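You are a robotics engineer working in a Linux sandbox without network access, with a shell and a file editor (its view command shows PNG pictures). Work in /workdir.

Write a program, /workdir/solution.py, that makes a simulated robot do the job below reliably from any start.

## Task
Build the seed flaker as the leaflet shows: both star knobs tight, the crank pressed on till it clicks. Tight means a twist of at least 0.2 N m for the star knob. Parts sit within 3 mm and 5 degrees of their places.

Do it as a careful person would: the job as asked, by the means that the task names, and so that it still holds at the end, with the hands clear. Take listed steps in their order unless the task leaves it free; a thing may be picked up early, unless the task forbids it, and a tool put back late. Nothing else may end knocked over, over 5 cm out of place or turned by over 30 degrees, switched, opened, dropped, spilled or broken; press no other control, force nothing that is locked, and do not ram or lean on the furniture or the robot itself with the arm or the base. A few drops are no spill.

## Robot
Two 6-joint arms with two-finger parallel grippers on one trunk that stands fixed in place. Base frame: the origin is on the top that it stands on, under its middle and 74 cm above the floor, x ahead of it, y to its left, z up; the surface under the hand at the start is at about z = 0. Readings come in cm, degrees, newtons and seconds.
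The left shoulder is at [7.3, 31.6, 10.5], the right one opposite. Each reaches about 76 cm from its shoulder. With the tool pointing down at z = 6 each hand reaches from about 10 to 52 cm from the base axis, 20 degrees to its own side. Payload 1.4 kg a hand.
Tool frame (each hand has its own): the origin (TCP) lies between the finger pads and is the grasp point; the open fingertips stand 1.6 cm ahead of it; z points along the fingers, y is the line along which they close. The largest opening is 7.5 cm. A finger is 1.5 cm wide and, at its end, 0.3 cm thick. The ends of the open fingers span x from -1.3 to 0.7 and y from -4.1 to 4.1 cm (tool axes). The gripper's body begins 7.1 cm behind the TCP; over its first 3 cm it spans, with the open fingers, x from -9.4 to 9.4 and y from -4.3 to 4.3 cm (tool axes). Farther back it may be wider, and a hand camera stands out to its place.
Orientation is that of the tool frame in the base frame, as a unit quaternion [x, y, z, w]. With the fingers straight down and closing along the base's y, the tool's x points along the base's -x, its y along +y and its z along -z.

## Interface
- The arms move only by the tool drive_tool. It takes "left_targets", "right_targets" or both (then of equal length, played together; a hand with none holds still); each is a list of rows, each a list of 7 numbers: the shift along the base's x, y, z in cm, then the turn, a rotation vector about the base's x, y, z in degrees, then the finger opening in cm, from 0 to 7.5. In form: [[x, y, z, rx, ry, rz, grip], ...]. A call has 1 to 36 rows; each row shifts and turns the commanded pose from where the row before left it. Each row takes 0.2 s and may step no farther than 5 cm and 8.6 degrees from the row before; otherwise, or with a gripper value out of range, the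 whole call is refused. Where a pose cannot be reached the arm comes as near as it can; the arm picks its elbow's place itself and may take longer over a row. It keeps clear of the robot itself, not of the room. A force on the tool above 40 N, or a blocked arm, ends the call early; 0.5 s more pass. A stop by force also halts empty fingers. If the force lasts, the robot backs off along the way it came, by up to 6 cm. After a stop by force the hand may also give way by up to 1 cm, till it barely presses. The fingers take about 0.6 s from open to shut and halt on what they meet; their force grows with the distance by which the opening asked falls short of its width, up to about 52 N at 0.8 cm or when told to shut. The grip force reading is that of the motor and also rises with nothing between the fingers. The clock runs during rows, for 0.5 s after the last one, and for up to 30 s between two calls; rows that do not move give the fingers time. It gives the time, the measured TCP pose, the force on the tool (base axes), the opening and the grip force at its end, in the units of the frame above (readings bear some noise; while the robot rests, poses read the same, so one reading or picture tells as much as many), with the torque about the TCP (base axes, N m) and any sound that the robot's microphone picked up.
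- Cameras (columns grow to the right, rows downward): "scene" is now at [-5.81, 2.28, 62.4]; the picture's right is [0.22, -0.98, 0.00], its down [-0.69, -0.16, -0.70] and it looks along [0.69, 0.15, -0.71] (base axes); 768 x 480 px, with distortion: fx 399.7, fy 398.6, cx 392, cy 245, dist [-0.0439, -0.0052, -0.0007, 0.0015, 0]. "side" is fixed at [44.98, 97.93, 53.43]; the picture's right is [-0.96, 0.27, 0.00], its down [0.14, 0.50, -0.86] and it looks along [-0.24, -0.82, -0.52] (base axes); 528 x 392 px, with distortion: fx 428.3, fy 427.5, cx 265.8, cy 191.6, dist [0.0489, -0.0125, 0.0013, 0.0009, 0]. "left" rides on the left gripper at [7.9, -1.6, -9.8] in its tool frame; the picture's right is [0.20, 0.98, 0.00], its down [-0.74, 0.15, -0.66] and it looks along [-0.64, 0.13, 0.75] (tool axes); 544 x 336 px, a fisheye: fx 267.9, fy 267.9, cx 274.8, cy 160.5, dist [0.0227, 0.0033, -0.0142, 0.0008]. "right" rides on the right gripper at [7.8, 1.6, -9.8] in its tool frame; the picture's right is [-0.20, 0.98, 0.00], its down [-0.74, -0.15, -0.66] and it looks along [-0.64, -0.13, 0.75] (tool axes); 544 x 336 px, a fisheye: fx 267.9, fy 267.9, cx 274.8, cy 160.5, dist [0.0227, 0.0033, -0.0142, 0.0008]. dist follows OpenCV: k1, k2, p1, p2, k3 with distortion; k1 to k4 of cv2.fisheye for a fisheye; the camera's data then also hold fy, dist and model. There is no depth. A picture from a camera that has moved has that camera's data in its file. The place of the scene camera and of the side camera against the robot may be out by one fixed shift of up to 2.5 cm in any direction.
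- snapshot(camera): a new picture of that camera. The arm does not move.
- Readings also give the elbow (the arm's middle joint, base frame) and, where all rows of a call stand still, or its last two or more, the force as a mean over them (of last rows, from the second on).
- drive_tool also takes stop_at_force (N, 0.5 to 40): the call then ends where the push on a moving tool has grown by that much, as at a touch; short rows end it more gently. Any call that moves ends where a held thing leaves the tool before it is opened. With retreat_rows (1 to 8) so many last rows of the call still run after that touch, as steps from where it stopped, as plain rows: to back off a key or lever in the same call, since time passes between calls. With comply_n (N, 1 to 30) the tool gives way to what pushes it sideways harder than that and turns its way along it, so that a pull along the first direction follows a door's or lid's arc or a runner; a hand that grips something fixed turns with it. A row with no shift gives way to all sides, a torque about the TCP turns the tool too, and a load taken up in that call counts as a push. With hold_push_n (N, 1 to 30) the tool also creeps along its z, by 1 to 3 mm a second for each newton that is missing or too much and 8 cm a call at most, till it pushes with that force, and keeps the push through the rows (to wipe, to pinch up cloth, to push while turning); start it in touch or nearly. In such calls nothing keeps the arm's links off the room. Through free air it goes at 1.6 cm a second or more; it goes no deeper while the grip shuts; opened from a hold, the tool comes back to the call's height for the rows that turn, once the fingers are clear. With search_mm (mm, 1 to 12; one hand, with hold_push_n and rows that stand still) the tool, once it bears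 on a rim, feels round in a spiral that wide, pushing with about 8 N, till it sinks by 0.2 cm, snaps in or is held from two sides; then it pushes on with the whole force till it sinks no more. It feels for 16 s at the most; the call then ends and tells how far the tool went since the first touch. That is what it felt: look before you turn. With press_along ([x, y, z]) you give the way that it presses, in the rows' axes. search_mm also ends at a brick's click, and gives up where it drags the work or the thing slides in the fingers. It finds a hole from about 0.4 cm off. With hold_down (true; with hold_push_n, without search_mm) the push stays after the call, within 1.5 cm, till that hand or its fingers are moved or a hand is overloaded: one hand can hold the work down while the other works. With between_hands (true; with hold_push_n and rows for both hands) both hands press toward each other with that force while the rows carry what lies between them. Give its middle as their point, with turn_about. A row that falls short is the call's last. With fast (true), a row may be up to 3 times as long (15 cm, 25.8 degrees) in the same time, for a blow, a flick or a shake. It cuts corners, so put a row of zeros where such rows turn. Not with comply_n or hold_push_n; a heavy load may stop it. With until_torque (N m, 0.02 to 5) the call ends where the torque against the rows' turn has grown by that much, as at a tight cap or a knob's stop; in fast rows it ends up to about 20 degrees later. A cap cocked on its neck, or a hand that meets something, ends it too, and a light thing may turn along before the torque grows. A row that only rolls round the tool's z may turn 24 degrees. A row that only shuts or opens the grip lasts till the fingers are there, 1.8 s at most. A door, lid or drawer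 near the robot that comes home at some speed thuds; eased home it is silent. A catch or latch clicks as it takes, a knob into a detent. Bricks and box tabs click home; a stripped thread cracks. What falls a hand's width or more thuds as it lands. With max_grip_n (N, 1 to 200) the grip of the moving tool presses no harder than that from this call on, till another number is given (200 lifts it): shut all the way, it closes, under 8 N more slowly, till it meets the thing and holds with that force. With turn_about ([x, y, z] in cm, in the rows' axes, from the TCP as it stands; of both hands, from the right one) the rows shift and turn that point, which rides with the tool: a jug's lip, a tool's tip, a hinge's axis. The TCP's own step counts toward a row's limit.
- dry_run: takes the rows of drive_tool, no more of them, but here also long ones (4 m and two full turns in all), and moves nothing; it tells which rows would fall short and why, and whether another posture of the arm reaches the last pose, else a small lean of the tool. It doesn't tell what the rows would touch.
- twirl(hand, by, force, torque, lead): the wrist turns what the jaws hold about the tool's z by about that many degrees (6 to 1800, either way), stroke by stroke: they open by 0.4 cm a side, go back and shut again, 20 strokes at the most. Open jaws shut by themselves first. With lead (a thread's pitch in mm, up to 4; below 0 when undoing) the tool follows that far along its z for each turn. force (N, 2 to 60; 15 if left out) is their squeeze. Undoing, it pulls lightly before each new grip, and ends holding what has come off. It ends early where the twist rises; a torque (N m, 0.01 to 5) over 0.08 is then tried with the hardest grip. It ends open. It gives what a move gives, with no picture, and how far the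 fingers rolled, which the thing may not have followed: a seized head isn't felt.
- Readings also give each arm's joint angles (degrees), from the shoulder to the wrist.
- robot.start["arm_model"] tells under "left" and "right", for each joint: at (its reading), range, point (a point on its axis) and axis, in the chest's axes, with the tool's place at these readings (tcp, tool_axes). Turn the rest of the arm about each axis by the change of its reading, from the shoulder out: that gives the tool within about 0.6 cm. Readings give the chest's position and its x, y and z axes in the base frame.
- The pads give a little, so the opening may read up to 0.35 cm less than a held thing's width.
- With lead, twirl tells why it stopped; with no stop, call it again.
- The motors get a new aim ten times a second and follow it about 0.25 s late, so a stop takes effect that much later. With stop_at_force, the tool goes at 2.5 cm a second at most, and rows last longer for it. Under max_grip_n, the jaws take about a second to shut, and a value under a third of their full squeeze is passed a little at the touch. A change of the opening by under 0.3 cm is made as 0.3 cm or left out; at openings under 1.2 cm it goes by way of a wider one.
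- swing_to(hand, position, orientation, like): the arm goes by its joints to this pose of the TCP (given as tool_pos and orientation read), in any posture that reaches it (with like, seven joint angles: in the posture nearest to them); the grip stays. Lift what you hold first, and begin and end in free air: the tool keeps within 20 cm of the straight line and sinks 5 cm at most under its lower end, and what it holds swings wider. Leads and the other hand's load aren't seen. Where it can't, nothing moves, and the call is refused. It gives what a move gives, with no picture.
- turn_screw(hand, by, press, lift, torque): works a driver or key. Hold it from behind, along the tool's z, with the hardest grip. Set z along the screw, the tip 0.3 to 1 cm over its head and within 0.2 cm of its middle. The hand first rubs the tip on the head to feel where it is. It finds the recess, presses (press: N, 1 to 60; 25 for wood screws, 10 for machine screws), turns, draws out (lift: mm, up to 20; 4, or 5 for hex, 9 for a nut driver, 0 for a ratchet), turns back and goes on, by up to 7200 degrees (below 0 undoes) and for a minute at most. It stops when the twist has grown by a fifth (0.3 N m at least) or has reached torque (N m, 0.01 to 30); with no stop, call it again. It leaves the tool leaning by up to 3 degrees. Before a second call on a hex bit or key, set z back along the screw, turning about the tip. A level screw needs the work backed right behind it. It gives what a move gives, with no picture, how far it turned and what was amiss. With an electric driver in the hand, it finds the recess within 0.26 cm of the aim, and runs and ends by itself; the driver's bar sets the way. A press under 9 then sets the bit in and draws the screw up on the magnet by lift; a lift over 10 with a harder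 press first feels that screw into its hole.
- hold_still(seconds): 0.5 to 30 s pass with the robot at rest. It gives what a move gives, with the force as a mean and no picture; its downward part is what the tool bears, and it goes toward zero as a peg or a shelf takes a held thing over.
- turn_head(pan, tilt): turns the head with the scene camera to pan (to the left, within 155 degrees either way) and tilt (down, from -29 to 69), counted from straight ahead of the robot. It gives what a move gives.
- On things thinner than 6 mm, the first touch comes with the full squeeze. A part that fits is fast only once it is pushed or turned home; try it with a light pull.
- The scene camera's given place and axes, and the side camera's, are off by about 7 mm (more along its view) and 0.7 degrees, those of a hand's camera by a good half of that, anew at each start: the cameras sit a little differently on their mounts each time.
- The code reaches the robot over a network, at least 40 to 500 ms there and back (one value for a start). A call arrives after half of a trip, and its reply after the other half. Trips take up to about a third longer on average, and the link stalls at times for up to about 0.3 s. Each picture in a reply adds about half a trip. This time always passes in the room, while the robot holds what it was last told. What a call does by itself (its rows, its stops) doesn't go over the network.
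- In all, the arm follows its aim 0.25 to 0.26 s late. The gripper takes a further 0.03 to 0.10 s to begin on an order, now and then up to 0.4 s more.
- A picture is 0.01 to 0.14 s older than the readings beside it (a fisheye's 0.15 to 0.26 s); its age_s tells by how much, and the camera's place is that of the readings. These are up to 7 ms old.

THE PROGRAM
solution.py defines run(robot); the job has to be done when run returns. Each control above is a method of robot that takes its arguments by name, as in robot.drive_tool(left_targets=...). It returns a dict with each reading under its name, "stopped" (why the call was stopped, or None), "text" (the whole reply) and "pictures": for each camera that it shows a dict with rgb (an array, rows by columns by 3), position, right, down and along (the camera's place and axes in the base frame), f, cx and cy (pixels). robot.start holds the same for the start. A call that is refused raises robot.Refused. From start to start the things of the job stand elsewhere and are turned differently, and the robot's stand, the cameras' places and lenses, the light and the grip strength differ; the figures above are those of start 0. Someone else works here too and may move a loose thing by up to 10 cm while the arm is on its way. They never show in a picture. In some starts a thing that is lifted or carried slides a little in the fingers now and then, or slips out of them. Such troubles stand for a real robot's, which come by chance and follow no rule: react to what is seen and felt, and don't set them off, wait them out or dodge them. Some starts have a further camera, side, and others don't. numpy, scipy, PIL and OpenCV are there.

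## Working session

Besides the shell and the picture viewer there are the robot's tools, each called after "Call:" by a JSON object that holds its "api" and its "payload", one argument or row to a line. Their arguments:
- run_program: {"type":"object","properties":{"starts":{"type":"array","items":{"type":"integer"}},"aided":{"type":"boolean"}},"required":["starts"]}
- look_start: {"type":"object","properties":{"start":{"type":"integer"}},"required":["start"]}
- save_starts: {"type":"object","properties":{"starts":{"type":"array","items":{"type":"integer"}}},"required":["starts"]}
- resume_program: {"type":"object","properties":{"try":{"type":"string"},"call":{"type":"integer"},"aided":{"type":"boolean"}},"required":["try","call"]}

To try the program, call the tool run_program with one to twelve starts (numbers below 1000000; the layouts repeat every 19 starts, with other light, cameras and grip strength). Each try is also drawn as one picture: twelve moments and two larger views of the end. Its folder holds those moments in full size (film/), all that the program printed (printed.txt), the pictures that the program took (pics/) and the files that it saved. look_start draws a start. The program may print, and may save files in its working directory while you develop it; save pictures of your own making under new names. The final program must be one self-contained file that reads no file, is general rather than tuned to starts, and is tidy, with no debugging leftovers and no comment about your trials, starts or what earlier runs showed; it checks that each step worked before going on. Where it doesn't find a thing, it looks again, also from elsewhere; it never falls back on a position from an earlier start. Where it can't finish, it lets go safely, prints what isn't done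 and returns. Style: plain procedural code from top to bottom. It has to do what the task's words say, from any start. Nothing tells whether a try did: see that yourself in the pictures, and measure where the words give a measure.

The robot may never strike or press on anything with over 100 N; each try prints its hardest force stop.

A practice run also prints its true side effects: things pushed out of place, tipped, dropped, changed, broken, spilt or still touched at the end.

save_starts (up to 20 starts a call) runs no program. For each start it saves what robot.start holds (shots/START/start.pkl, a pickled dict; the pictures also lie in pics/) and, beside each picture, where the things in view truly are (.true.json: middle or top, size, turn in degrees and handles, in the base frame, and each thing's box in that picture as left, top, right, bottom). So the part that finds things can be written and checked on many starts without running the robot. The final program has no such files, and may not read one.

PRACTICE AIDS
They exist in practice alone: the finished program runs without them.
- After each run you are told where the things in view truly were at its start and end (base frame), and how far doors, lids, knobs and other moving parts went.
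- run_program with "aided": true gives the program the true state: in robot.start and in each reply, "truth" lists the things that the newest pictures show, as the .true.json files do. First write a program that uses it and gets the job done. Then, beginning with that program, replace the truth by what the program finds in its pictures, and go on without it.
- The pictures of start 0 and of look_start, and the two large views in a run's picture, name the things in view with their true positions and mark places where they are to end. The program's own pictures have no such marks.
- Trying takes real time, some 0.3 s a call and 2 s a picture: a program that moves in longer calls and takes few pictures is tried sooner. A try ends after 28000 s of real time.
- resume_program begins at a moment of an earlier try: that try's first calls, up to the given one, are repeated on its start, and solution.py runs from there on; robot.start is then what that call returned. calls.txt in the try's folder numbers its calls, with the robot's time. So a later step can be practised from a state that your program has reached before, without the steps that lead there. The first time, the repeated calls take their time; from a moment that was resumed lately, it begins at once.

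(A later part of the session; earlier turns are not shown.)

```bash
cd /workdir && cat src/40_vision.py
```

```text
# ------------------------------------------------------------------------------------------ seeing
# A colour is a range of log(red / green), of log(green / blue) and of brightness.

COLOURS = {"green": ((-0.9, -0.15), (0.1, 0.7), (0.08, 1)), "red": ((0.65, 3), (-0.3, 0.45), (0.12, 1)),
           "copper": ((0.5, 1.7), (0.4, 2), (0.06, 0.85)), "wood": ((0.17, 0.65), (0.22, 1.0), (0.14, 1.1)),
           "brass": ((0.08, 0.55), (0.65, 3), (0.05, 1.1)), "steel": ((-0.13, 0.13), (-0.16, 0.16), (0.1, 1.1)),
           "cream": ((-0.08, 0.14), (-0.05, 0.3), (0.36, 1.1))}
DIRECTIONS = 8
GOOD_FIT = 0.55
SOFT_EDGES = {"long": 0.1, "short": 0.1, "crank": 0.08}
NOTHING = [], np.zeros((0, 4))


def to_pixels(lens, q):
    x, y, z, k = q[..., 0], q[..., 1], q[..., 2], lens["dist"]
    if lens["model"] == "fisheye":
        r = np.hypot(x, y) + 1e-9
        t = np.arctan2(r, z)
        s = t * t
        s = np.where(t < 1.3, t * (1 + s * (k[0] + s * (k[1] + s * (k[2] + s * k[3])))), 9) / r
        u, v = x * s, y * s
    else:
        a, b = np.clip(x / np.maximum(z, 0.01), -1.6, 1.6), np.clip(y / np.maximum(z, 0.01), -1.6, 1.6)
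        s = a * a + b * b
        gain = 1 + s * (k[0] + s * (k[1] + s * k[4]))
        u = a * gain + 2 * k[2] * a * b + k[3] * (s + 2 * a * a)
        v = b * gain + k[2] * (s + 2 * b * b) + 2 * k[3] * a * b
    return np.stack([lens["f"] * u + lens["cx"], lens["fy"] * v + lens["cy"]], -1)


def in_view(lens, uv):
    """Which pixels show the room, not the lens's rim or the gripper's own body."""
    rows, columns = lens["rgb"].shape[:2]
    u, v = uv[..., 0], uv[..., 1]
    inside = (u > 4) & (u < columns - 5) & (v > 4) & (v < rows - 5)
    if lens["model"] == "fisheye":
        inside &= (np.hypot(u - lens["cx"], v - lens["cy"]) < 275) & (v < 250)
    return inside


def sample(image, uv):
    grid = uv.reshape(len(uv), -1, 2).astype(np.float32)
    values = cv2.remap(image, grid, None, cv2.INTER_LINEAR, borderMode=cv2.BORDER_REPLICATE)
    return values.reshape(uv.shape[:-1] + image.shape[2:])


def look_up(maps, uv, layer):
    _, rows, columns = maps.shape
    u = np.clip(uv[..., 0] + 0.5, 0, columns - 1).astype(np.int32)
    v = np.clip(uv[..., 1] + 0.5, 0, rows - 1).astype(np.int32)
    return maps.ravel()[(layer * rows + v) * columns + u]


def take(camera):
    raw = WORLD.robot.snapshot(camera=camera)["pictures"][camera]
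    if camera in HANDS:
        note_tool(camera, read_camera(raw) @ inv(WORLD.arms[camera].mount))
    return developed(camera, raw)


def developed(camera, raw):
    eye = camera + " eye"
    if camera not in HANDS and (eye not in WORLD.nodes or norm(twist_of(inv(WORLD.head) @ read_camera(raw))) > 0.1):
        WORLD.head = read_camera(raw)
        set_node(eye, None, WORLD.head, [1.3, 1.3, 1.5, 0.7, 0.7, 0.7])
    image = cv2.GaussianBlur(raw["rgb"].astype(np.float32) / 255, (0, 0), 0.7)
    return SimpleNamespace(camera=camera, eye=eye, lens=raw, image=image, maps={}, robot=robot_screens(camera),
                           taken_from=pose(eye))


def keep(picture, slot):
    """Gives the picture a node of its own, so that it can still be used when the camera has moved on."""
    set_node(f"picture {slot}", picture.eye, at())
    picture.eye = f"picture {slot}"
    hand_over(picture.eye, None)
    return picture


def colour_map(picture, colour):
    """How well each pixel has that colour, once the cast of the light is taken out."""
    if "hues" not in picture.maps:
        logs = np.log(picture.image + 0.02)
        hues = logs[..., :2] - logs[..., 1:]
        grey = (np.abs(hues) < 0.25).all(2) & (picture.image.max(2) < 0.97) & (picture.image[..., 1] > 0.15)
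        cast = np.median(hues[grey], axis=0) if grey.any() else 0
        picture.maps["hues"] = np.dstack([hues - cast, picture.image.max(2)])
    if colour not in picture.maps:
        low, high = np.array(COLOURS[colour], np.float32).T
        inside = np.minimum(picture.maps["hues"] - low, high - picture.maps["hues"]).min(2)
        picture.maps[colour] = np.clip(inside / 0.08 + 0.6, 0, 1)
        if colour == "cream":
            picture.maps[colour] *= 0.4 + 0.6 * tray_map(picture)
        if colour == "steel":
            root = np.sqrt(picture.image[..., 1])
            grain = cv2.blur(np.abs(root - cv2.GaussianBlur(root, (0, 0), 2)), (7, 7))
            picture.maps[colour] *= np.clip(grain / 0.008 - 0.5, 0, 1)
    return picture.maps[colour]


def tray_map(picture):
    """Where the trays are in the picture: only against them does a pale colour tell much."""
    mask = np.zeros(picture.image.shape[:2], np.float32)
    for tray in WORLD.trays:
        xs, ys = (np.linspace(0.8 - h, h - 0.8, 9) for h in tray.half)
        uv = to_pixels(picture.lens, apply(inv(pose(picture.eye)) @ tray.T, corners(xs, ys, [0.7]))).reshape(9, 9, 2)
        for i, j in product(range(8), repeat=2):
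            cell = uv[i:i + 2, j:j + 2].reshape(4, 2)[[0, 1, 3, 2]]
            if np.abs(cell).max() < 1000:
                cv2.fillConvexPoly(mask, cell.astype(np.int32), 1)
    return mask


def edge_maps(picture, reach):
    """For each direction of the normal, how clear an edge runs within about reach pixels."""
    if "edges" not in picture.maps:
        root = np.sqrt(picture.image + 0.01)
        gx, gy = cv2.Sobel(root, -1, 1, 0, scale=0.25), cv2.Sobel(root, -1, 0, 1, scale=0.25)
        xx, xy, yy = (cv2.transform(a * b, np.ones((1, 3))) for a, b in ((gx, gx), (gx, gy), (gy, gy)))
        layers = []
        for k in range(DIRECTIONS):
            c, s = (float(x) for x in heading(180 * k / DIRECTIONS)[:2])
            across = xx * c * c + 2 * xy * c * s + yy * s * s
            strength = np.sqrt(np.abs(across))
            clear = np.maximum(strength - 1.5 * np.sqrt(np.abs(xx + yy - across)) - 0.012, 0)
            step = (round(s * 1.3), round(c * 1.3))
            crest = (strength >= np.roll(strength, step, (0, 1))) & (strength >= np.roll(strength, np.negative(step), (0, 1)))
            layers.append(crest * clear / (clear + 0.03))
        picture.maps["edges"] = layers
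    reach = min((1, 2, 4, 8), key=lambda r: abs(np.log(r / reach)))
    if reach not in picture.maps:
        disc = cv2.getStructuringElement(cv2.MORPH_ELLIPSE, (2 * int(reach * 0.8 + 0.5) + 1,) * 2)
        maps = np.array([cv2.GaussianBlur(cv2.dilate(m, disc), (0, 0), reach * 0.6) for m in picture.maps["edges"]])
        maps[:, [0, -1]] = maps[:, :, [0, -1]] = 0.2
        picture.maps[reach] = maps
    return picture.maps[reach]


def layer_of(normals):
    return np.round(np.arctan2(normals[..., 1], normals[..., 0]) / np.pi * DIRECTIONS).astype(int) % DIRECTIONS


def gripper_bodies(T, width):
    return [(FINGERS[s], T @ at(y=s * width / 2)) for s in (-1, 1)] + [(PALM, T)]


def link_balls(hand, q):
    """Balls that cover the arm up to the gripper: rows of middle and radius."""
    arm = WORLD.arms[hand]
    _, points, axes = chain(arm, q + arm.errors[:6])
    path = [points[0] - 2 * UP] + [points[1] + (points[2] - points[1]) * s for s in (0, 0.25, 0.5, 0.75, 1)]
    path += [points[2] + (points[3] - points[2]) * s for s in (0.25, 0.5, 0.75, 1)]
    path += [points[4] - 6 * axes[4] * arm.axes[4, 0], points[4], points[5]]
    return np.c_[np.array(path), [6, 6, 5, 4.5, 5, 6, 6.5, 5.5, 5, 5, 5, 4.5, 4.5]]


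def robot_screens(camera, angles=None):
    """What of the robot may hide things from that camera: bodies with how much to grow them, and balls."""
    own, bodies, balls = [], [], [np.zeros((0, 4))]
    for hand in HANDS:
        q = (angles or {}).get(hand, WORLD.arms[hand].q)
        gripper = gripper_bodies(true_tool(hand, q), WORLD.arms[hand].width)
        if hand == camera:
            own = [(shape, T, 0.07) for shape, T in gripper[:2]]
        else:
            bodies += [(shape, T, 0.15) for shape, T in gripper]
            balls.append(link_balls(hand, q))
    return own, bodies, np.vstack(balls)


def part_screens(skip=()):
    return [(shape_of(name), pose(name), -0.03) for name in sorted(WORLD.found) if name not in skip]


def screens(picture, name=None):
    """All that may hide that part in the picture."""
    own, bodies, balls = picture.robot
    change = pose(picture.eye) @ inv(picture.taken_from)
    return [(shape, change @ T, grow) for shape, T, grow in own] + bodies + part_screens([name]), balls


def unhidden(points, eye, covers):
    """Which of the points, in the base frame, can be seen from eye."""
    bodies, balls = covers
    rays = points - eye
    lengths = norm(rays, axis=1)
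    rays = rays / lengths[:, None]
    middles = np.vstack([balls[:, :3]] + [apply(T, shape["middle"]) for shape, T, _ in bodies]) - eye
    radii = np.r_[balls[:, 3], [shape["radius"] + 0.2 for shape, _, _ in bodies]][:, None]
    along = np.clip(middles @ rays.T, 0, lengths)
    crossed = (middles ** 2).sum(1)[:, None] - 2 * along * (middles @ rays.T) + along ** 2 < radii ** 2
    free = ~crossed[:len(balls)].any(0)
    for near, (shape, T, grow) in zip(crossed[len(balls):], bodies):
        near = near & free
        if near.any():
            back = inv(T)
            free[near] = ~behind(shape, apply(back, points[near]), apply(back, eye), grow)
    return free


def edges_in_sight(lens, camera_pose, shape, T, covers):
    eye = apply(inv(T), camera_pose[:3, 3])
    edges = outline(shape, eye)
    edges = edges[in_view(lens, to_pixels(lens, apply(inv(camera_pose) @ T, edges[:, :3])))]
    edges = edges[~behind(shape, edges[:, :3], eye, -0.03)]
    return edges[unhidden(apply(T, edges[:, :3]), camera_pose[:3, 3], covers)]


def projected(lens, T, edges):
    """Pixels, normals and weights of edge points, and how the pixels move with a twist of the shape."""
    R, points = T[:3, :3], edges[:, :3]
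    q = apply(T, points)
    uvs = to_pixels(lens, q + np.vstack([np.zeros(3), R.T * 0.01])[:, None])
    shift = (uvs[1:] - uvs[0]).transpose(1, 2, 0) / 0.01
    moves = np.concatenate([shift, np.cross(points[:, None], shift) * RAD], 2)
    along = np.einsum("nij,nj->ni", shift, edges[:, 3:6])
    scale = norm(along, axis=1) + 1e-9
    normals = along[:, ::-1] * (-1, 1) / scale[:, None]
    return uvs[0], normals, np.minimum(scale * 0.05, 3 * edges[:, 6]), moves


def edge_offsets(picture, uv, normals, slack):
    """How far along each normal the nearest clear edge lies, and how clear it is."""
    reach = max(2.5, round(2.5 * slack)) + 1
    steps = np.arange(-reach, reach + 0.1, 0.5)
    line_points = uv[:, None] + normals[:, None] * steps[:, None]
    aside = (normals[:, ::-1] * (-1.3, 1.3))[:, None]
    profile = sum(sample(picture.image, line_points + k * aside) for k in (-1, 0, 1)) / 3
    slope = norm(profile[:, 4:] - profile[:, :-4], axis=2) / (2 * np.sqrt(profile.mean((1, 2)) + 0.01))[:, None]
    left, mid, right, steps = slope[:, :-2], slope[:, 1:-1], slope[:, 2:], steps[3:-3]
    merit = (mid >= left) * (mid > right) * (mid > 0.015) * mid / (mid + 0.06) * np.exp(-0.5 * (steps / slack) ** 2)
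    best = np.arange(len(uv)), merit.argmax(1)
    a, b, c = left[best], mid[best], right[best]
    offsets = steps[best[1]] + 0.5 * np.clip(0.5 * (a - c) / np.minimum(a - 2 * b + c, -1e-6), -0.5, 0.5)
    return offsets, (merit[best] > 0) * b * b / (b * b + 0.04 ** 2)


def rough_twists(picture, T, edges, cover):
    """The few twists, as likely as cover allows, that lay the edges best on those of the picture."""
    uv, normals, weights, moves = projected(picture.lens, T, edges[::1 + len(edges) // 140])
    across = np.einsum("ni,nij->nj", normals, moves)
    weights, layers, sure = weights / weights.sum(), layer_of(normals), inv(cover)
    metric = across.T @ (across * weights[:, None])
    size = np.sqrt(np.trace(metric @ cover))
    best, count = np.zeros((1, 6)), 1200 if size > 4 else 300
    while size > 0.6:
        spread = np.linalg.cholesky(inv(sure + metric * 2 / size ** 2) if len(best) > 1 else cover * 1.5)
        tries = np.vstack([best, best[WORLD.dice.integers(len(best), size=count)]
                           + WORLD.dice.normal(size=(count, 6)) @ spread.T])
        places = uv + (tries @ moves.reshape(-1, 6).T).reshape(len(tries), -1, 2)
        merit = look_up(edge_maps(picture, size * 0.55), places, layers) @ weights
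        merit -= 0.004 * np.einsum("ni,ni->n", tries @ sure, tries)
        best, size = [], size * 0.65
        for _ in range(10):
            best.append(tries[merit.argmax()])
            apart = tries - best[-1]
            merit[np.einsum("ni,ni->n", apart @ metric, apart) < max(size * 0.6, 0.8) ** 2] -= 9
        best = np.array(best)
    return best[:3]


def snapped(picture, T, edges, cover, start, slacks):
    """Draws the edges onto those of the picture, beginning at the pose start."""
    sure, now = inv(cover), start
    uv, normals = projected(picture.lens, now, edges)[:2]
    across = np.abs(normals @ uv.T - (normals * uv).sum(1)[:, None])
    gaps = (uv ** 2).sum(1) - 2 * uv @ uv.T + (uv ** 2).sum(1)[:, None]
    crowded = ((across > 0.7) & (across < 2.8) & (gaps < 30) & (np.abs(normals @ normals.T) > 0.97)).any(1)
    for slack in slacks:
        uv, normals, weights, moves = projected(picture.lens, now, edges)
        weights = weights * np.where(crowded, 0.3, 1)
        offsets, clear = edge_offsets(picture, uv, normals, slack)
        across = np.einsum("ni,nij->nj", normals, moves)
        trust = weights * clear / (1 + (offsets / (0.7 * slack)) ** 2) / (0.5 * slack) ** 2
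        information, pull = across.T @ (across * trust[:, None]), across.T @ (trust * offsets)
        step = np.linalg.solve(information + sure, pull - sure @ twist_of(inv(T) @ now))
        now = now @ twist(step)
    hits = weights * np.minimum(clear * 2, 1) * np.exp(-0.5 * ((offsets - across @ step) / 0.8) ** 2)
    moved = twist_of(inv(T) @ now)
    return SimpleNamespace(T=now, information=information, pull=pull - information @ step, amount=weights.sum(),
                           quality=hits.sum() / weights.sum(), surprise=moved @ sure @ moved,
                           edges=edges, hits=hits / weights)


def fitted(picture, shape, T, cover, covers):
    """The best fit of a shape that is believed at T in the base frame, or None if too little of it shows."""
    camera, cover = pose(picture.eye), cover + np.eye(6) * 1e-5
    seen = inv(camera) @ T
    edges = edges_in_sight(picture.lens, camera, shape, T, covers)
    if len(edges) < 12:
        return None
    fits = [snapped(picture, seen, edges, cover, seen @ twist(x), (1.3, 1.1, 0.9))
            for x in rough_twists(picture, seen, edges, cover)]
    best = max(fits, key=lambda fit: fit.quality - 0.004 * fit.surprise)
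    edges = edges_in_sight(picture.lens, camera, shape, camera @ best.T, covers)
    return snapped(picture, seen, edges, cover, best.T, (1.0, 0.9, 0.9)) if len(edges) >= 12 else None


def colour_share(picture, shape, T, covers):
    """How much of what shows of the shape has its colour."""
    points = apply(T, shape["spots"])
    uv = to_pixels(picture.lens, apply(inv(pose(picture.eye)), points))
    shown = in_view(picture.lens, uv) & unhidden(points, pose(picture.eye)[:3, 3], covers)
    values = [look_up(colour_map(picture, tint)[None], place, 0)
              for tint, place, ok in zip(shape["tints"], uv, shown) if ok]
    return (sum(values) + 0.6) / (len(values) + 1)


def measure(picture, name, slip=0):
    """Fits a part in the picture, or gives None if too little of it shows; slip is a further covariance."""
    shape, covers = shape_of(name), screens(picture, name)
    fit = fitted(picture, shape, pose(name), doubt(name, picture.eye) + slip, covers)
    if fit is None or fit.amount < 3:
        return None
    fit.colour = colour_share(picture, shape, pose(picture.eye) @ fit.T, covers)
    fit.quality += SOFT_EDGES.get(kind_of(name), 0)
    fit.good = fit.quality > GOOD_FIT and fit.colour > 0.3 and fit.surprise < 50
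    return fit


def slip_of(name):
    """How a part may have shifted unseen: in the fingers, in its seat or on the top."""
    parent = WORLD.nodes[name].parent
    if parent in HANDS:
        return (0.5, 0.1, 0.5, 2, 7, 2), pose(parent) @ at(z=1)
    return ((0.15, 0.15, 0.3, 2, 2, 2) if parent else SLIDING * 0.7), level(pose(name))


def track(picture, name):
    """Refines a part's pose: True if it was seen, False if it isn't where believed, None if out of sight."""
    fit = measure(picture, name)
    if fit is not None and fit.amount > 6 and (fit.quality < 0.72 or not fit.good):
        wide = measure(picture, name, spread_of(name, *slip_of(name)))
        if wide is not None and wide.good and wide.quality > fit.quality + 0.12 and wide.amount > 0.7 * fit.amount:
            loosen(name, *slip_of(name))
            fit = wide
    if fit is not None and fit.good:
        learn(name, picture.eye, fit.T, fit.information, fit.pull)
    return fit and fit.good


def track_all(picture, names):
    """Tracks the parts, the large ones first, as they steady the camera's pose for the small ones."""
    eye = pose(picture.eye)[:3, 3]
    order = sorted(names, key=lambda name: (norm(pose(name)[:3, 3] - eye) / shape_of(name)["radius"], name))
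    return {name: track(picture, name) for name in order}


def track_fingers(picture):
    """Refines the place of a hand's camera from the edges of its fingers."""
    hand, both = picture.camera, new_shape()
    for shape, T in gripper_bodies(at(), WORLD.arms[hand].width)[:2]:
        both["edges"].append(np.c_[apply(T, shape["edges"][:, :3]), shape["edges"][:, 3:]])
        for solid in shape["solids"][:2]:
            add_solid(both, apply(T, solid), None)
    fit = fitted(picture, finished(both), pose(hand), doubt(hand, picture.eye), NOTHING)
    if fit is not None and fit.quality > 0.4:
        learn(hand, picture.eye, fit.T, fit.information * 0.5, fit.pull * 0.5)
    return fit


def floor_under(points):
    """The height of the tray or the top under these points."""
    heights = np.zeros(np.shape(points)[:-1])
    for tray in WORLD.trays:
        heights[(np.abs(apply(inv(tray.T), points)[..., :2]) < tray.half).all(-1)] = 0.4
    return heights


def placings(picture, name, places, covers):
    """The most promising resting poses of a part over these places, by its colours and edges."""
    shape, camera, lens = shape_of(name), pose(picture.eye), picture.lens
    back, tints = inv(camera), sorted(set(shape["tints"]))
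    colours, layers = np.array([colour_map(picture, t) for t in tints]), np.searchsorted(tints, shape["tints"])
    places = places + floor_under(places)[:, None] * UP
    found = []
    for rest in shape["rests"]:
        middles = places + apply(rest, shape["middle"])[2] * UP
        uv = to_pixels(lens, apply(back, middles))
        halo = int(shape["radius"] * 0.3 * lens["f"] / np.median(norm(middles - camera[:3, 3], axis=1))) * 2 + 3
        near = in_view(lens, uv) & (look_up(cv2.blur(colours.max(0), (halo, halo))[None], uv, 0) > 0.15)
        near[near] = unhidden(middles[near], camera[:3, 3], covers)
        period = shape["period"] if rest[2, 2] > 0.9 or shape["period"] == 360 else 360
        yaws = np.linspace(0, period, int(period * RAD * shape["radius"] / 1.0) + 1, endpoint=False)
        cells = np.floor(places[near, :2] / 12) @ (1, 100)
        for cell, yaw in product(np.unique(cells), yaws):
            group = places[near][cells == cell]
            T = at(yaw=yaw) @ rest
            T[:2, 3] -= apply(T, shape["middle"])[:2]
            shifts = (group @ back[:3, :3].T)[:, None].astype(np.float32)
            uv = to_pixels(lens, apply(back @ T, shape["spots"]).astype(np.float32) + shifts)
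            tinted = look_up(colours, uv, layers).mean(1)
            keep = tinted > max(0.3, 0.6 * tinted.max())
            if not keep.any():
                continue
            group, shifts, tinted, middle = group[keep], shifts[keep], tinted[keep], frame(group[keep].mean(0)) @ T
            eye = apply(inv(middle), camera[:3, 3])
            edges = outline(shape, eye)
            edges = edges[::1 + len(edges) // 160]
            edges = edges[~behind(shape, edges[:, :3], eye, -0.03)]
            _, normals, weights, _ = projected(lens, back @ middle, edges)
            uv = to_pixels(lens, apply(back @ T, edges[:, :3]).astype(np.float32) + shifts)
            maps = edge_maps(picture, 0.3 * lens["f"] / norm(eye))
            merit = look_up(maps, uv, layer_of(normals)) @ weights / weights.sum() + 0.4 * tinted
            for _ in range(2):
                i = merit.argmax()
                found.append((merit[i], frame(group[i]) @ T))
                merit[norm(group - group[i], axis=1) < 1.5] = 0
    best = []
    for _, T in sorted(found, key=lambda pair: -pair[0]):
        if len(best) < 8 and all(norm(twist_of(inv(T) @ other) / (1, 1, 0.5, 25, 25, 25)) > 1 for other in best):
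            best.append(T)
    return best


def evidence(picture, name):
    """How much the picture speaks for the part being where it is believed, or against it."""
    fit = measure(picture, name)
    if fit is None:
        return 0, None
    return (fit.quality + 0.5 * min(fit.colour, 0.8) - 0.004 * fit.surprise - 0.92) * np.sqrt(fit.amount), fit


def middle_of(name):
    return apply(pose(name), shape_of(name)["middle"])


def search(pictures, name, middle, half):
    """Looks for a part that rests in the rectangle about middle, and starts it afresh if it is there."""
    WORLD.found.discard(name)
    grid = [np.arange(-h, h, 0.5) + m for m, h in zip(middle, half)]
    places = np.stack(np.meshgrid(*grid, 0), -1).reshape(-1, 3)
    for part in WORLD.found:
        shape = shape_of(part)
        local = apply(inv(pose(part)), places + middle_of(part)[2] * UP) - shape["middle"]
        places = places[(np.abs(local) > np.ptp(shape["points"], axis=0) / 2 + 0.7).any(1)]
    hopes = []
    for picture in pictures:
        for T in placings(picture, name, places, screens(picture)):
            set_node(name, None, T, RESTING + SLIDING * 0.5, level(T))
            merit, fit = evidence(picture, name)
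            if merit > 0:
                seen = pose(picture.eye) @ fit.T
                hopes.append((merit, at(*seen[:2, 3], T[2, 3], yaw_of(seen @ inv(T))) @ frame(turn=T[:3, :3]), picture))
    best, best_merit, tried = None, 0.5, []
    for merit, T, source in sorted(hopes, key=lambda hope: -hope[0]):
        if (len(tried) > 5 or any(norm(twist_of(inv(T) @ before) / (1, 1, 1, 15, 15, 15)) < 0.4 for before in tried)
                or any(gap(shape_of(name), T, shape_of(part), pose(part)) < 0 or
                       norm(apply(T, shape_of(name)["middle"]) - middle_of(part)) < 2.2 for part in WORLD.found)):
            continue
        tried.append(T)
        set_node(name, None, T, RESTING + SLIDING * 0.3, level(T))
        merit += sum(evidence(picture, name)[0] for picture in pictures if picture is not source)
        if merit > best_merit:
            best, best_merit = (T, source), merit
    if best is None:
        return False
    set_node(name, None, best[0], RESTING + SLIDING * 0.4, level(best[0]))
    WORLD.found.add(name)
    for picture in sorted(pictures, key=lambda picture: picture is not best[1]):
        track(picture, name)
    return best_merit


def label_side(picture):
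    """Above zero if the picture shows the foot's label at its front or none at its back, else below."""
    T, eye, vote = pose("foot"), pose(picture.eye), 0
    for s in (-1, 1):
        points = apply(T, corners(np.linspace(-2.4, 2.4, 9), [s * 6.55], (0.95, 1.3, 1.65)))
        uv = to_pixels(picture.lens, apply(inv(eye), points))
        shown = in_view(picture.lens, uv) & unhidden(points, eye[:3, 3], screens(picture))
        if shown.any():
            area = cv2.contourArea(cv2.convexHull(uv[shown].astype(np.float32)))
            green = look_up(colour_map(picture, "green")[None], uv[shown], 0).mean()
            vote += s * (green - 0.5) * np.sqrt(area)
    return vote


def find_trays(picture):
    """The two dark trays on the bright top, as rectangles; the left one comes first."""
    xs, ys, eye = np.arange(8, 66, 0.25), np.arange(-45, 85, 0.25), pose(picture.eye)
    points = np.stack(np.meshgrid(xs, ys, 0.7), -1)[:, :, 0]
    uv = to_pixels(picture.lens, apply(inv(eye), points))
    shown = in_view(picture.lens, uv)
    shown[shown] = unhidden(points[shown], eye[:3, 3], screens(picture))
    colours = sample(picture.image, uv)
    white = np.percentile(colours[shown], 80, axis=0)
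    dark = ((colours < 0.45 * white).all(2) & (np.ptp(np.log(colours / white + 0.02), axis=2) < 0.3) & shown)
    dark = cv2.morphologyEx(dark.astype(np.uint8), cv2.MORPH_OPEN, np.ones((5, 5)))
    count, labels, stats, middles = cv2.connectedComponentsWithStats(dark)
    trays = []
    for i in sorted(range(1, count), key=lambda i: -stats[i, cv2.CC_STAT_AREA]):
        middle, size, yaw = cv2.minAreaRect(points[labels == i][:, :2].astype(np.float32))
        if len(trays) < 2 and 18 < min(size) and max(size) < 45:
            size = size if abs(wrapped(yaw, 180)) < 45 else size[::-1]
            trays.append(SimpleNamespace(T=at(*middle, 0, wrapped(yaw, 90)), half=np.array(size) / 2 + 0.2))
    return sorted(trays, key=lambda tray: -tray.T[1, 3])
```

```bash
cd /workdir && cat src/60_looking.py src/70_places.py
```

```text
# ----------------------------------------------------------------------------------------- looking

def viewpoint(hand, targets, around, aside=(), distances=(20, 34), covers=None, tries=120):
    """Motor angles from which the hand's camera sees most of each group of target points.

    Views that differ from those out of the places in aside are preferred.
    """
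    arm = WORLD.arms[hand]
    lens = arm.lens
    middle, mount = np.mean([points.mean(0) for points in targets], axis=0), relative(hand + " eye", hand)
    bodies, balls = covers or (part_screens(), NOTHING[1])
    views = []
    for i in range(tries * 6):
        turn, down, pitch, roll = WORLD.dice.uniform((-85, 12, -22, -20), (85, 70, 3, 20))
        camera = at(*middle, bearing(middle - arm.points[0]) + turn) @ turned(y=90 + down) @ turned(z=90 + roll)
        camera = camera @ at(z=-WORLD.dice.uniform(*distances)) @ turned(x=pitch) @ turned(y=WORLD.dice.uniform(-18, 18))
        q = arm.q if i == 0 else motors_for(hand, camera @ inv(mount))
        if joint_margin(hand, q) < 3:
            continue
        tool = true_tool(hand, q)
        camera = tool @ mount
        fingers = [(shape, T, 0.3) for shape, T in gripper_bodies(tool, 7.5)[:2]]
        shares = [(in_view(lens, to_pixels(lens, apply(inv(camera), points)) * 1.1 - (27, 14))
                   & unhidden(points, camera[:3, 3], (bodies + fingers, balls))).mean() for points in targets]
        ray = (middle - camera[:3, 3]) / norm(middle - camera[:3, 3])
        novelty = min([norm(np.cross(ray, middle - place)) / norm(middle - place) for place in aside], default=1)
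        merit = np.prod(np.add(shares, 0.02)) ** (1 / len(shares)) * (0.25 + novelty) / np.sqrt(norm(middle - camera[:3, 3]))
        views.append((merit * (1.25 if i == 0 else 1), q))
        if len(views) >= tries:
            break
    for _, q in sorted(views, key=lambda view: -view[0]):
        if clearance(hand, q, around, 7.5) > 2.5:
            return q
    return None


def go_and_look(hand, targets, aside=(), distances=(20, 34)):
    """A picture of the target points from a good place, or None if there is none."""
    q = viewpoint(hand, targets, surroundings(hand), aside, distances)
    if q is None:
        return None
    WORLD.arms[hand].grip = 7.5
    travel(hand, q)
    return take(hand)


def tray_points(tray):
    return apply(tray.T, corners(*(np.linspace(2 - h, h - 2, 7) for h in tray.half), (1, 4)))


def bench():
    """The middle and the half sides of the area that the trays span, with a strip in front of them."""
    low = np.min([tray.T[:2, 3] - tray.half for tray in WORLD.trays], axis=0) - (7, 1)
    high = np.max([tray.T[:2, 3] + tray.half for tray in WORLD.trays], axis=0) + 1
    return (low + high) / 2, (high - low) / 2


def survey():
    """Finds the trays and all parts, and learns the errors of the arms and of their cameras on the way."""
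    for hand in HANDS:
        park(hand)
    for pan, tilt in ((20, 54), (28, 48), (10, 50)):
        note(WORLD.robot.turn_head(pan=pan, tilt=tilt))
        scene = take("scene")
        WORLD.trays = find_trays(scene)
        if len(WORLD.trays) == 2 and search([scene], "foot", *bench()):
            break
    else:
        raise Trouble("the foot and the two trays are not in sight")
    for name in PARTS[1:]:
        if kind_of(name) not in ("side", "long", "short", "panel", "crank"):
            search([scene], name, *bench())
    for tray in WORLD.trays:
        shape = new_shape()
        add_solid(shape, corners(*((-h, h) for h in tray.half), (0, 14.5)), None)
        WORLD.unknown.append((finished(shape), tray.T, 0))
    pictures, votes = [], {name: 0 for name in PARTS}
    for hand, tray in zip(HANDS, WORLD.trays):
        foot, places = apply(pose("foot"), SHAPES["foot"]["edges"][::8, :3]) + 0.1 * UP, []
        for targets in ([[foot]] if hand == "left" else []) + [[tray_points(tray)]] * 3:
            picture = go_and_look(hand, targets, places, (26, 42))
            if picture is not None:
                track_fingers(picture)
                for name, seen in track_all(picture, WORLD.found).items():
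                    votes[name] += {True: 1, False: -1, None: 0}[seen]
                places.append(pose(picture.eye)[:3, 3])
                pictures.append(keep(picture, len(pictures)))
        if hand == "left":
            park(hand)
    WORLD.unknown = []
    for tray in WORLD.trays:
        T = pose(scene.eye) @ inv(scene.taken_from) @ tray.T
        tray.T = at(*T[:2, 3], 0, yaw_of(T))
    for name in PARTS:
        if votes[name] <= 0:
            WORLD.found.discard(name)
    for name in PARTS:
        if name not in WORLD.found:
            log("search", name, search(pictures + [scene], name, *bench()))
    vote = sum(label_side(picture) for picture in pictures + [scene])
    log("label", vote, votes)
    if vote < 0:
        set_node("foot", None, pose("foot") @ turned(z=180), RESTING + SLIDING * 0.2)
    WORLD.racks = [middle_of(name) for name in WORLD.found if kind_of(name) in ("side", "panel", "long", "short", "top")]
    return pictures
# ----------------------------------------------------------------------------- grasps and places

def pinches(point, azimuth, width, spare, tilts, best=20):
    """Grasps from above whose pads meet at point; spare is how much wider the fingers open for them."""
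    return [SimpleNamespace(T=tool_at(point, azimuth + turn, tilt) @ at(z=-1), width=width, spare=spare,
                            cost=abs(tilt - best) / 10) for turn, tilt in product((0, 180), tilts)]


def all_round(grasps, turns):
    return [SimpleNamespace(**{**vars(grasp), "T": at(yaw=turn) @ grasp.T}) for grasp, turn in product(grasps, turns)]


CLOCK = range(0, 360, 30)
GRASPS = {"foot": pinches((0, 0, 2.05), 90, 6.48, 1.0, (10, 20), 10),
          "side": pinches((0, 0, 9.6), 90, 1.4, 2.2, (0, 10, 20, 30), 10),
          "long": pinches((0, 0, 0.2), 0, 3.18, 1.6, (10, 20, 30)),
          "short": pinches((0, 0, 0.2), 0, 3.18, 1.6, (10, 20, 30)),
          "block": pinches((0, 0, 2.35), 90, 2.06, 1.6, (0, 10, 20, 30), 10),
          "panel": pinches((0, 0, 4.7), 0, 0.4, 2.2, (10, 20, 30, 40)),
          "top": all_round(pinches((3.3, 0, 0.7), 90, 3.8, 1.2, (10, 20, 30))
                           + pinches((0, 3.1, 0.7), 0, 3.4, 1.2, (10, 20, 30)), (0, 180)),
          "knob": all_round(pinches((0, 0, 0.95), 0, 2.55, 2.0, (0, 3, 6, 9), -30), CLOCK[:6]),
          "crank": pinches((1.8, 2.8, 0.3), 90, 0.49, 1.6, (0, 15, 30)),
          "drawer": pinches((0, 2.3, 2.6), 90, 6.4, 1.1, (35, 45), 40),
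          "hopper": all_round(pinches((0, 3.4, 6.3), 0, 0.3, 2.2, (10, 20, 30, 40)), CLOCK),
          "lid": all_round(pinches((0, 0, 2.4), 0, 1.82, 2.2, (10, 20, 30, 40)), CLOCK[:6])}


def place(seats, holders, feelers, entry, slack=0.04, hover=0.25, way=UP, spare=1.0, short=0.0):
    """Where a part belongs.

    seats: its equally good poses in the foot's frame. holders: the parts that take it.
    feelers: its points that have to go in first, and slack: how far aside they may be.
    It comes in against way, goes in from entry on, waits hover before that and is let go short of its seat,
    by opening the fingers by spare.
    """
    return SimpleNamespace(seats=seats, holders=holders, feelers=np.array(feelers, float), entry=entry, slack=slack,
                           hover=hover, way=np.array(way, float), spare=spare, short=short)


def turns_of(seat, turns=(0, 180)):
    return [seat @ at(yaw=turn) for turn in turns]


def places_of_parts():
    sides, axle, middle = ["side 1", "side 2"], [(-SIDE_X, 0, 0), (SIDE_X, 0, 0)], [(0, 0, 0)]
    rear = [seat for lean in (0, 15) for seat in turns_of(at(0, NOTCH_Y, AXLE_HEIGHT) @ turned(x=lean))]
    front = [at(0, -NOTCH_Y, AXLE_HEIGHT) @ turned(x=lean) for lean in (25, 32)]
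    places = {"short roller": place(rear, sides, axle, 3.92, 0.07, 1.4),
              "long roller": place(front, sides, axle, 3.92, 0.07, 1.4, spare=0.45, short=0.75),
              "top": place(turns_of(at(z=SIDE_TOP)), sides, axle, STUD_TIP - SIDE_TOP, 0.06, spare=0.8),
              "crank": place([at(6.5, -NOTCH_Y, AXLE_HEIGHT) @ turned(x=-turn) for turn in range(0, 181, 30)],
                             ["long roller"], middle, 1.5, way=(1, 0, 0)),
              "drawer": place([at(0, -4.8, FOOT_TOP)], sides, corners((-3.2, 3.2), [9.58], [0]), 9.58, 0.07, 0.4,
                              (0, -1, 0), 0.8, 4.2),
              "hopper": place(turns_of(at(z=SIDE_TOP), CLOCK), ["top"], middle, 1.0, 0.06),
              "lid": place(turns_of(at(z=SIDE_TOP + 7 - 0.69), CLOCK), ["hopper"], middle, 0.69, 0.06)}
    for i, s in ((1, -1), (2, 1)):
        side = f"side {i}"
        places[side] = place([at(s * SIDE_X, 0, SLOT_FLOOR, 90 + 90 * s)], ["foot"],
                             corners((-0.7, 0.7), (-4.8, 4.8), [0]), FOOT_TOP - SLOT_FLOOR)
        places[f"panel {i}"] = place(turns_of(at(0, -s * GROOVE_Y, 6.5)), sides, corners((-3.7, 3.7), [0], [0]), 6.0)
        places[f"knob {i}"] = place(turns_of(at(s * SIDE_X, 0, PLATE_TOP), CLOCK), [side], middle, STUD_TIP - PLATE_TOP)
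        for j, y in ((i, NOTCH_Y), (i + 2, -NOTCH_Y)):
            places[f"block {j}"] = place(turns_of(at(s * SIDE_X, y, SIDE_TOP - 3)), [side],
                                         corners((-0.7, 0.7), (-0.5, 0.5), [0]), 3.0, spare=0.8)
    return places


PLACES = places_of_parts()


def seat_pose(name, seat):
    """Where that seat truly is, by the poses of the parts that make it up."""
    holders, points = PLACES[name].holders, apply(seat, PLACES[name].feelers)
    nearest = [min(holders, key=lambda holder: norm(WORLD.seats[holder][:3, 3] - point)) for point in points]
    mates = np.array([apply(relative(holder, "foot") @ inv(WORLD.seats[holder]), point)
                      for holder, point in zip(nearest, points)])
    arms = (points - points.mean(0)) * (1, 1, 0)
    yaw = np.cross(arms, mates - points)[:, 2].sum() / ((arms ** 2).sum() + 1e-6) / RAD
    return pose("foot") @ at(*mates.mean(0), yaw) @ frame(-points.mean(0)) @ seat


def outward(name, distance):
    """The shift that draws a part so far out of its seat."""
    return frame(pose("foot")[:3, :3] @ PLACES[name].way * distance)


def retreat(tool, distance):
    """The shift that draws open fingers off a part, as steeply upward as they allow."""
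    way = UP - tool[2, 1] * tool[:3, 1]
    return frame(way / norm(way) * distance) if tool[2, 2] < -0.5 else frame(-tool[:3, 2] * distance)


def ease(hand, tools):
    """How comfortable the least comfortable of these tool poses is for the arm; below zero if it won't do."""
    worst = 9
    for tool in tools:
        q = motors_for(hand, tool)
        if joint_margin(hand, q) < 3:
            return -1
        worst = min(worst, min(joint_margin(hand, q), 15) / 5 + min(q[2], 60) / 20 - norm(tool[:2, 3] - WORLD.arms[hand].points[0, :2]) / 15 + 5)
    return worst


def carries(name, start, goals, hands=HANDS):
    """The ways, best first, in which a hand can take a part from start to one of the goals.

    A goal is the poses that the part goes through there, the one where it is let go first.
    """
    options, spare = [], PLACES[name].spare
    for hand, grasp in product(hands, GRASPS[kind_of(name)]):
        tool = start @ grasp.T
        taking = ease(hand, [tool, at(z=5) @ tool]) if tool[2, 2] < -0.4 else -1
        for i, goal in enumerate(goals if taking > 0 else ()):
            tools = [T @ grasp.T for T in goal]
            putting = ease(hand, tools + [retreat(tools[0], 3) @ tools[0]]) if tools[0][2, 2] < 0.1 else -1
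            if putting > 0:
                options.append((grasp.cost - 0.5 * taking - putting, hand, grasp, i))
    arounds, clear = {hand: surroundings(hand, [name], []) for hand in hands}, {}
    for _, hand, grasp, i in sorted(options, key=lambda option: option[0]):
        if (hand, id(grasp)) not in clear:
            clear[hand, id(grasp)] = clearance(hand, motors_for(hand, start @ grasp.T), arounds[hand], grasp.width + grasp.spare) > 0.15
        if clear[hand, id(grasp)] and all(
                clearance(hand, motors_for(hand, T @ grasp.T), arounds[hand], grasp.width + min(spare, grasp.spare)) > 0.02
                for T in goals[i]):
            yield hand, grasp, i


def seat_goals(name):
    spot = PLACES[name]
    return [[outward(name, out) @ seat_pose(name, seat) for out in (spot.short, spot.entry + 1.5)]
            for seat in spot.seats]
```

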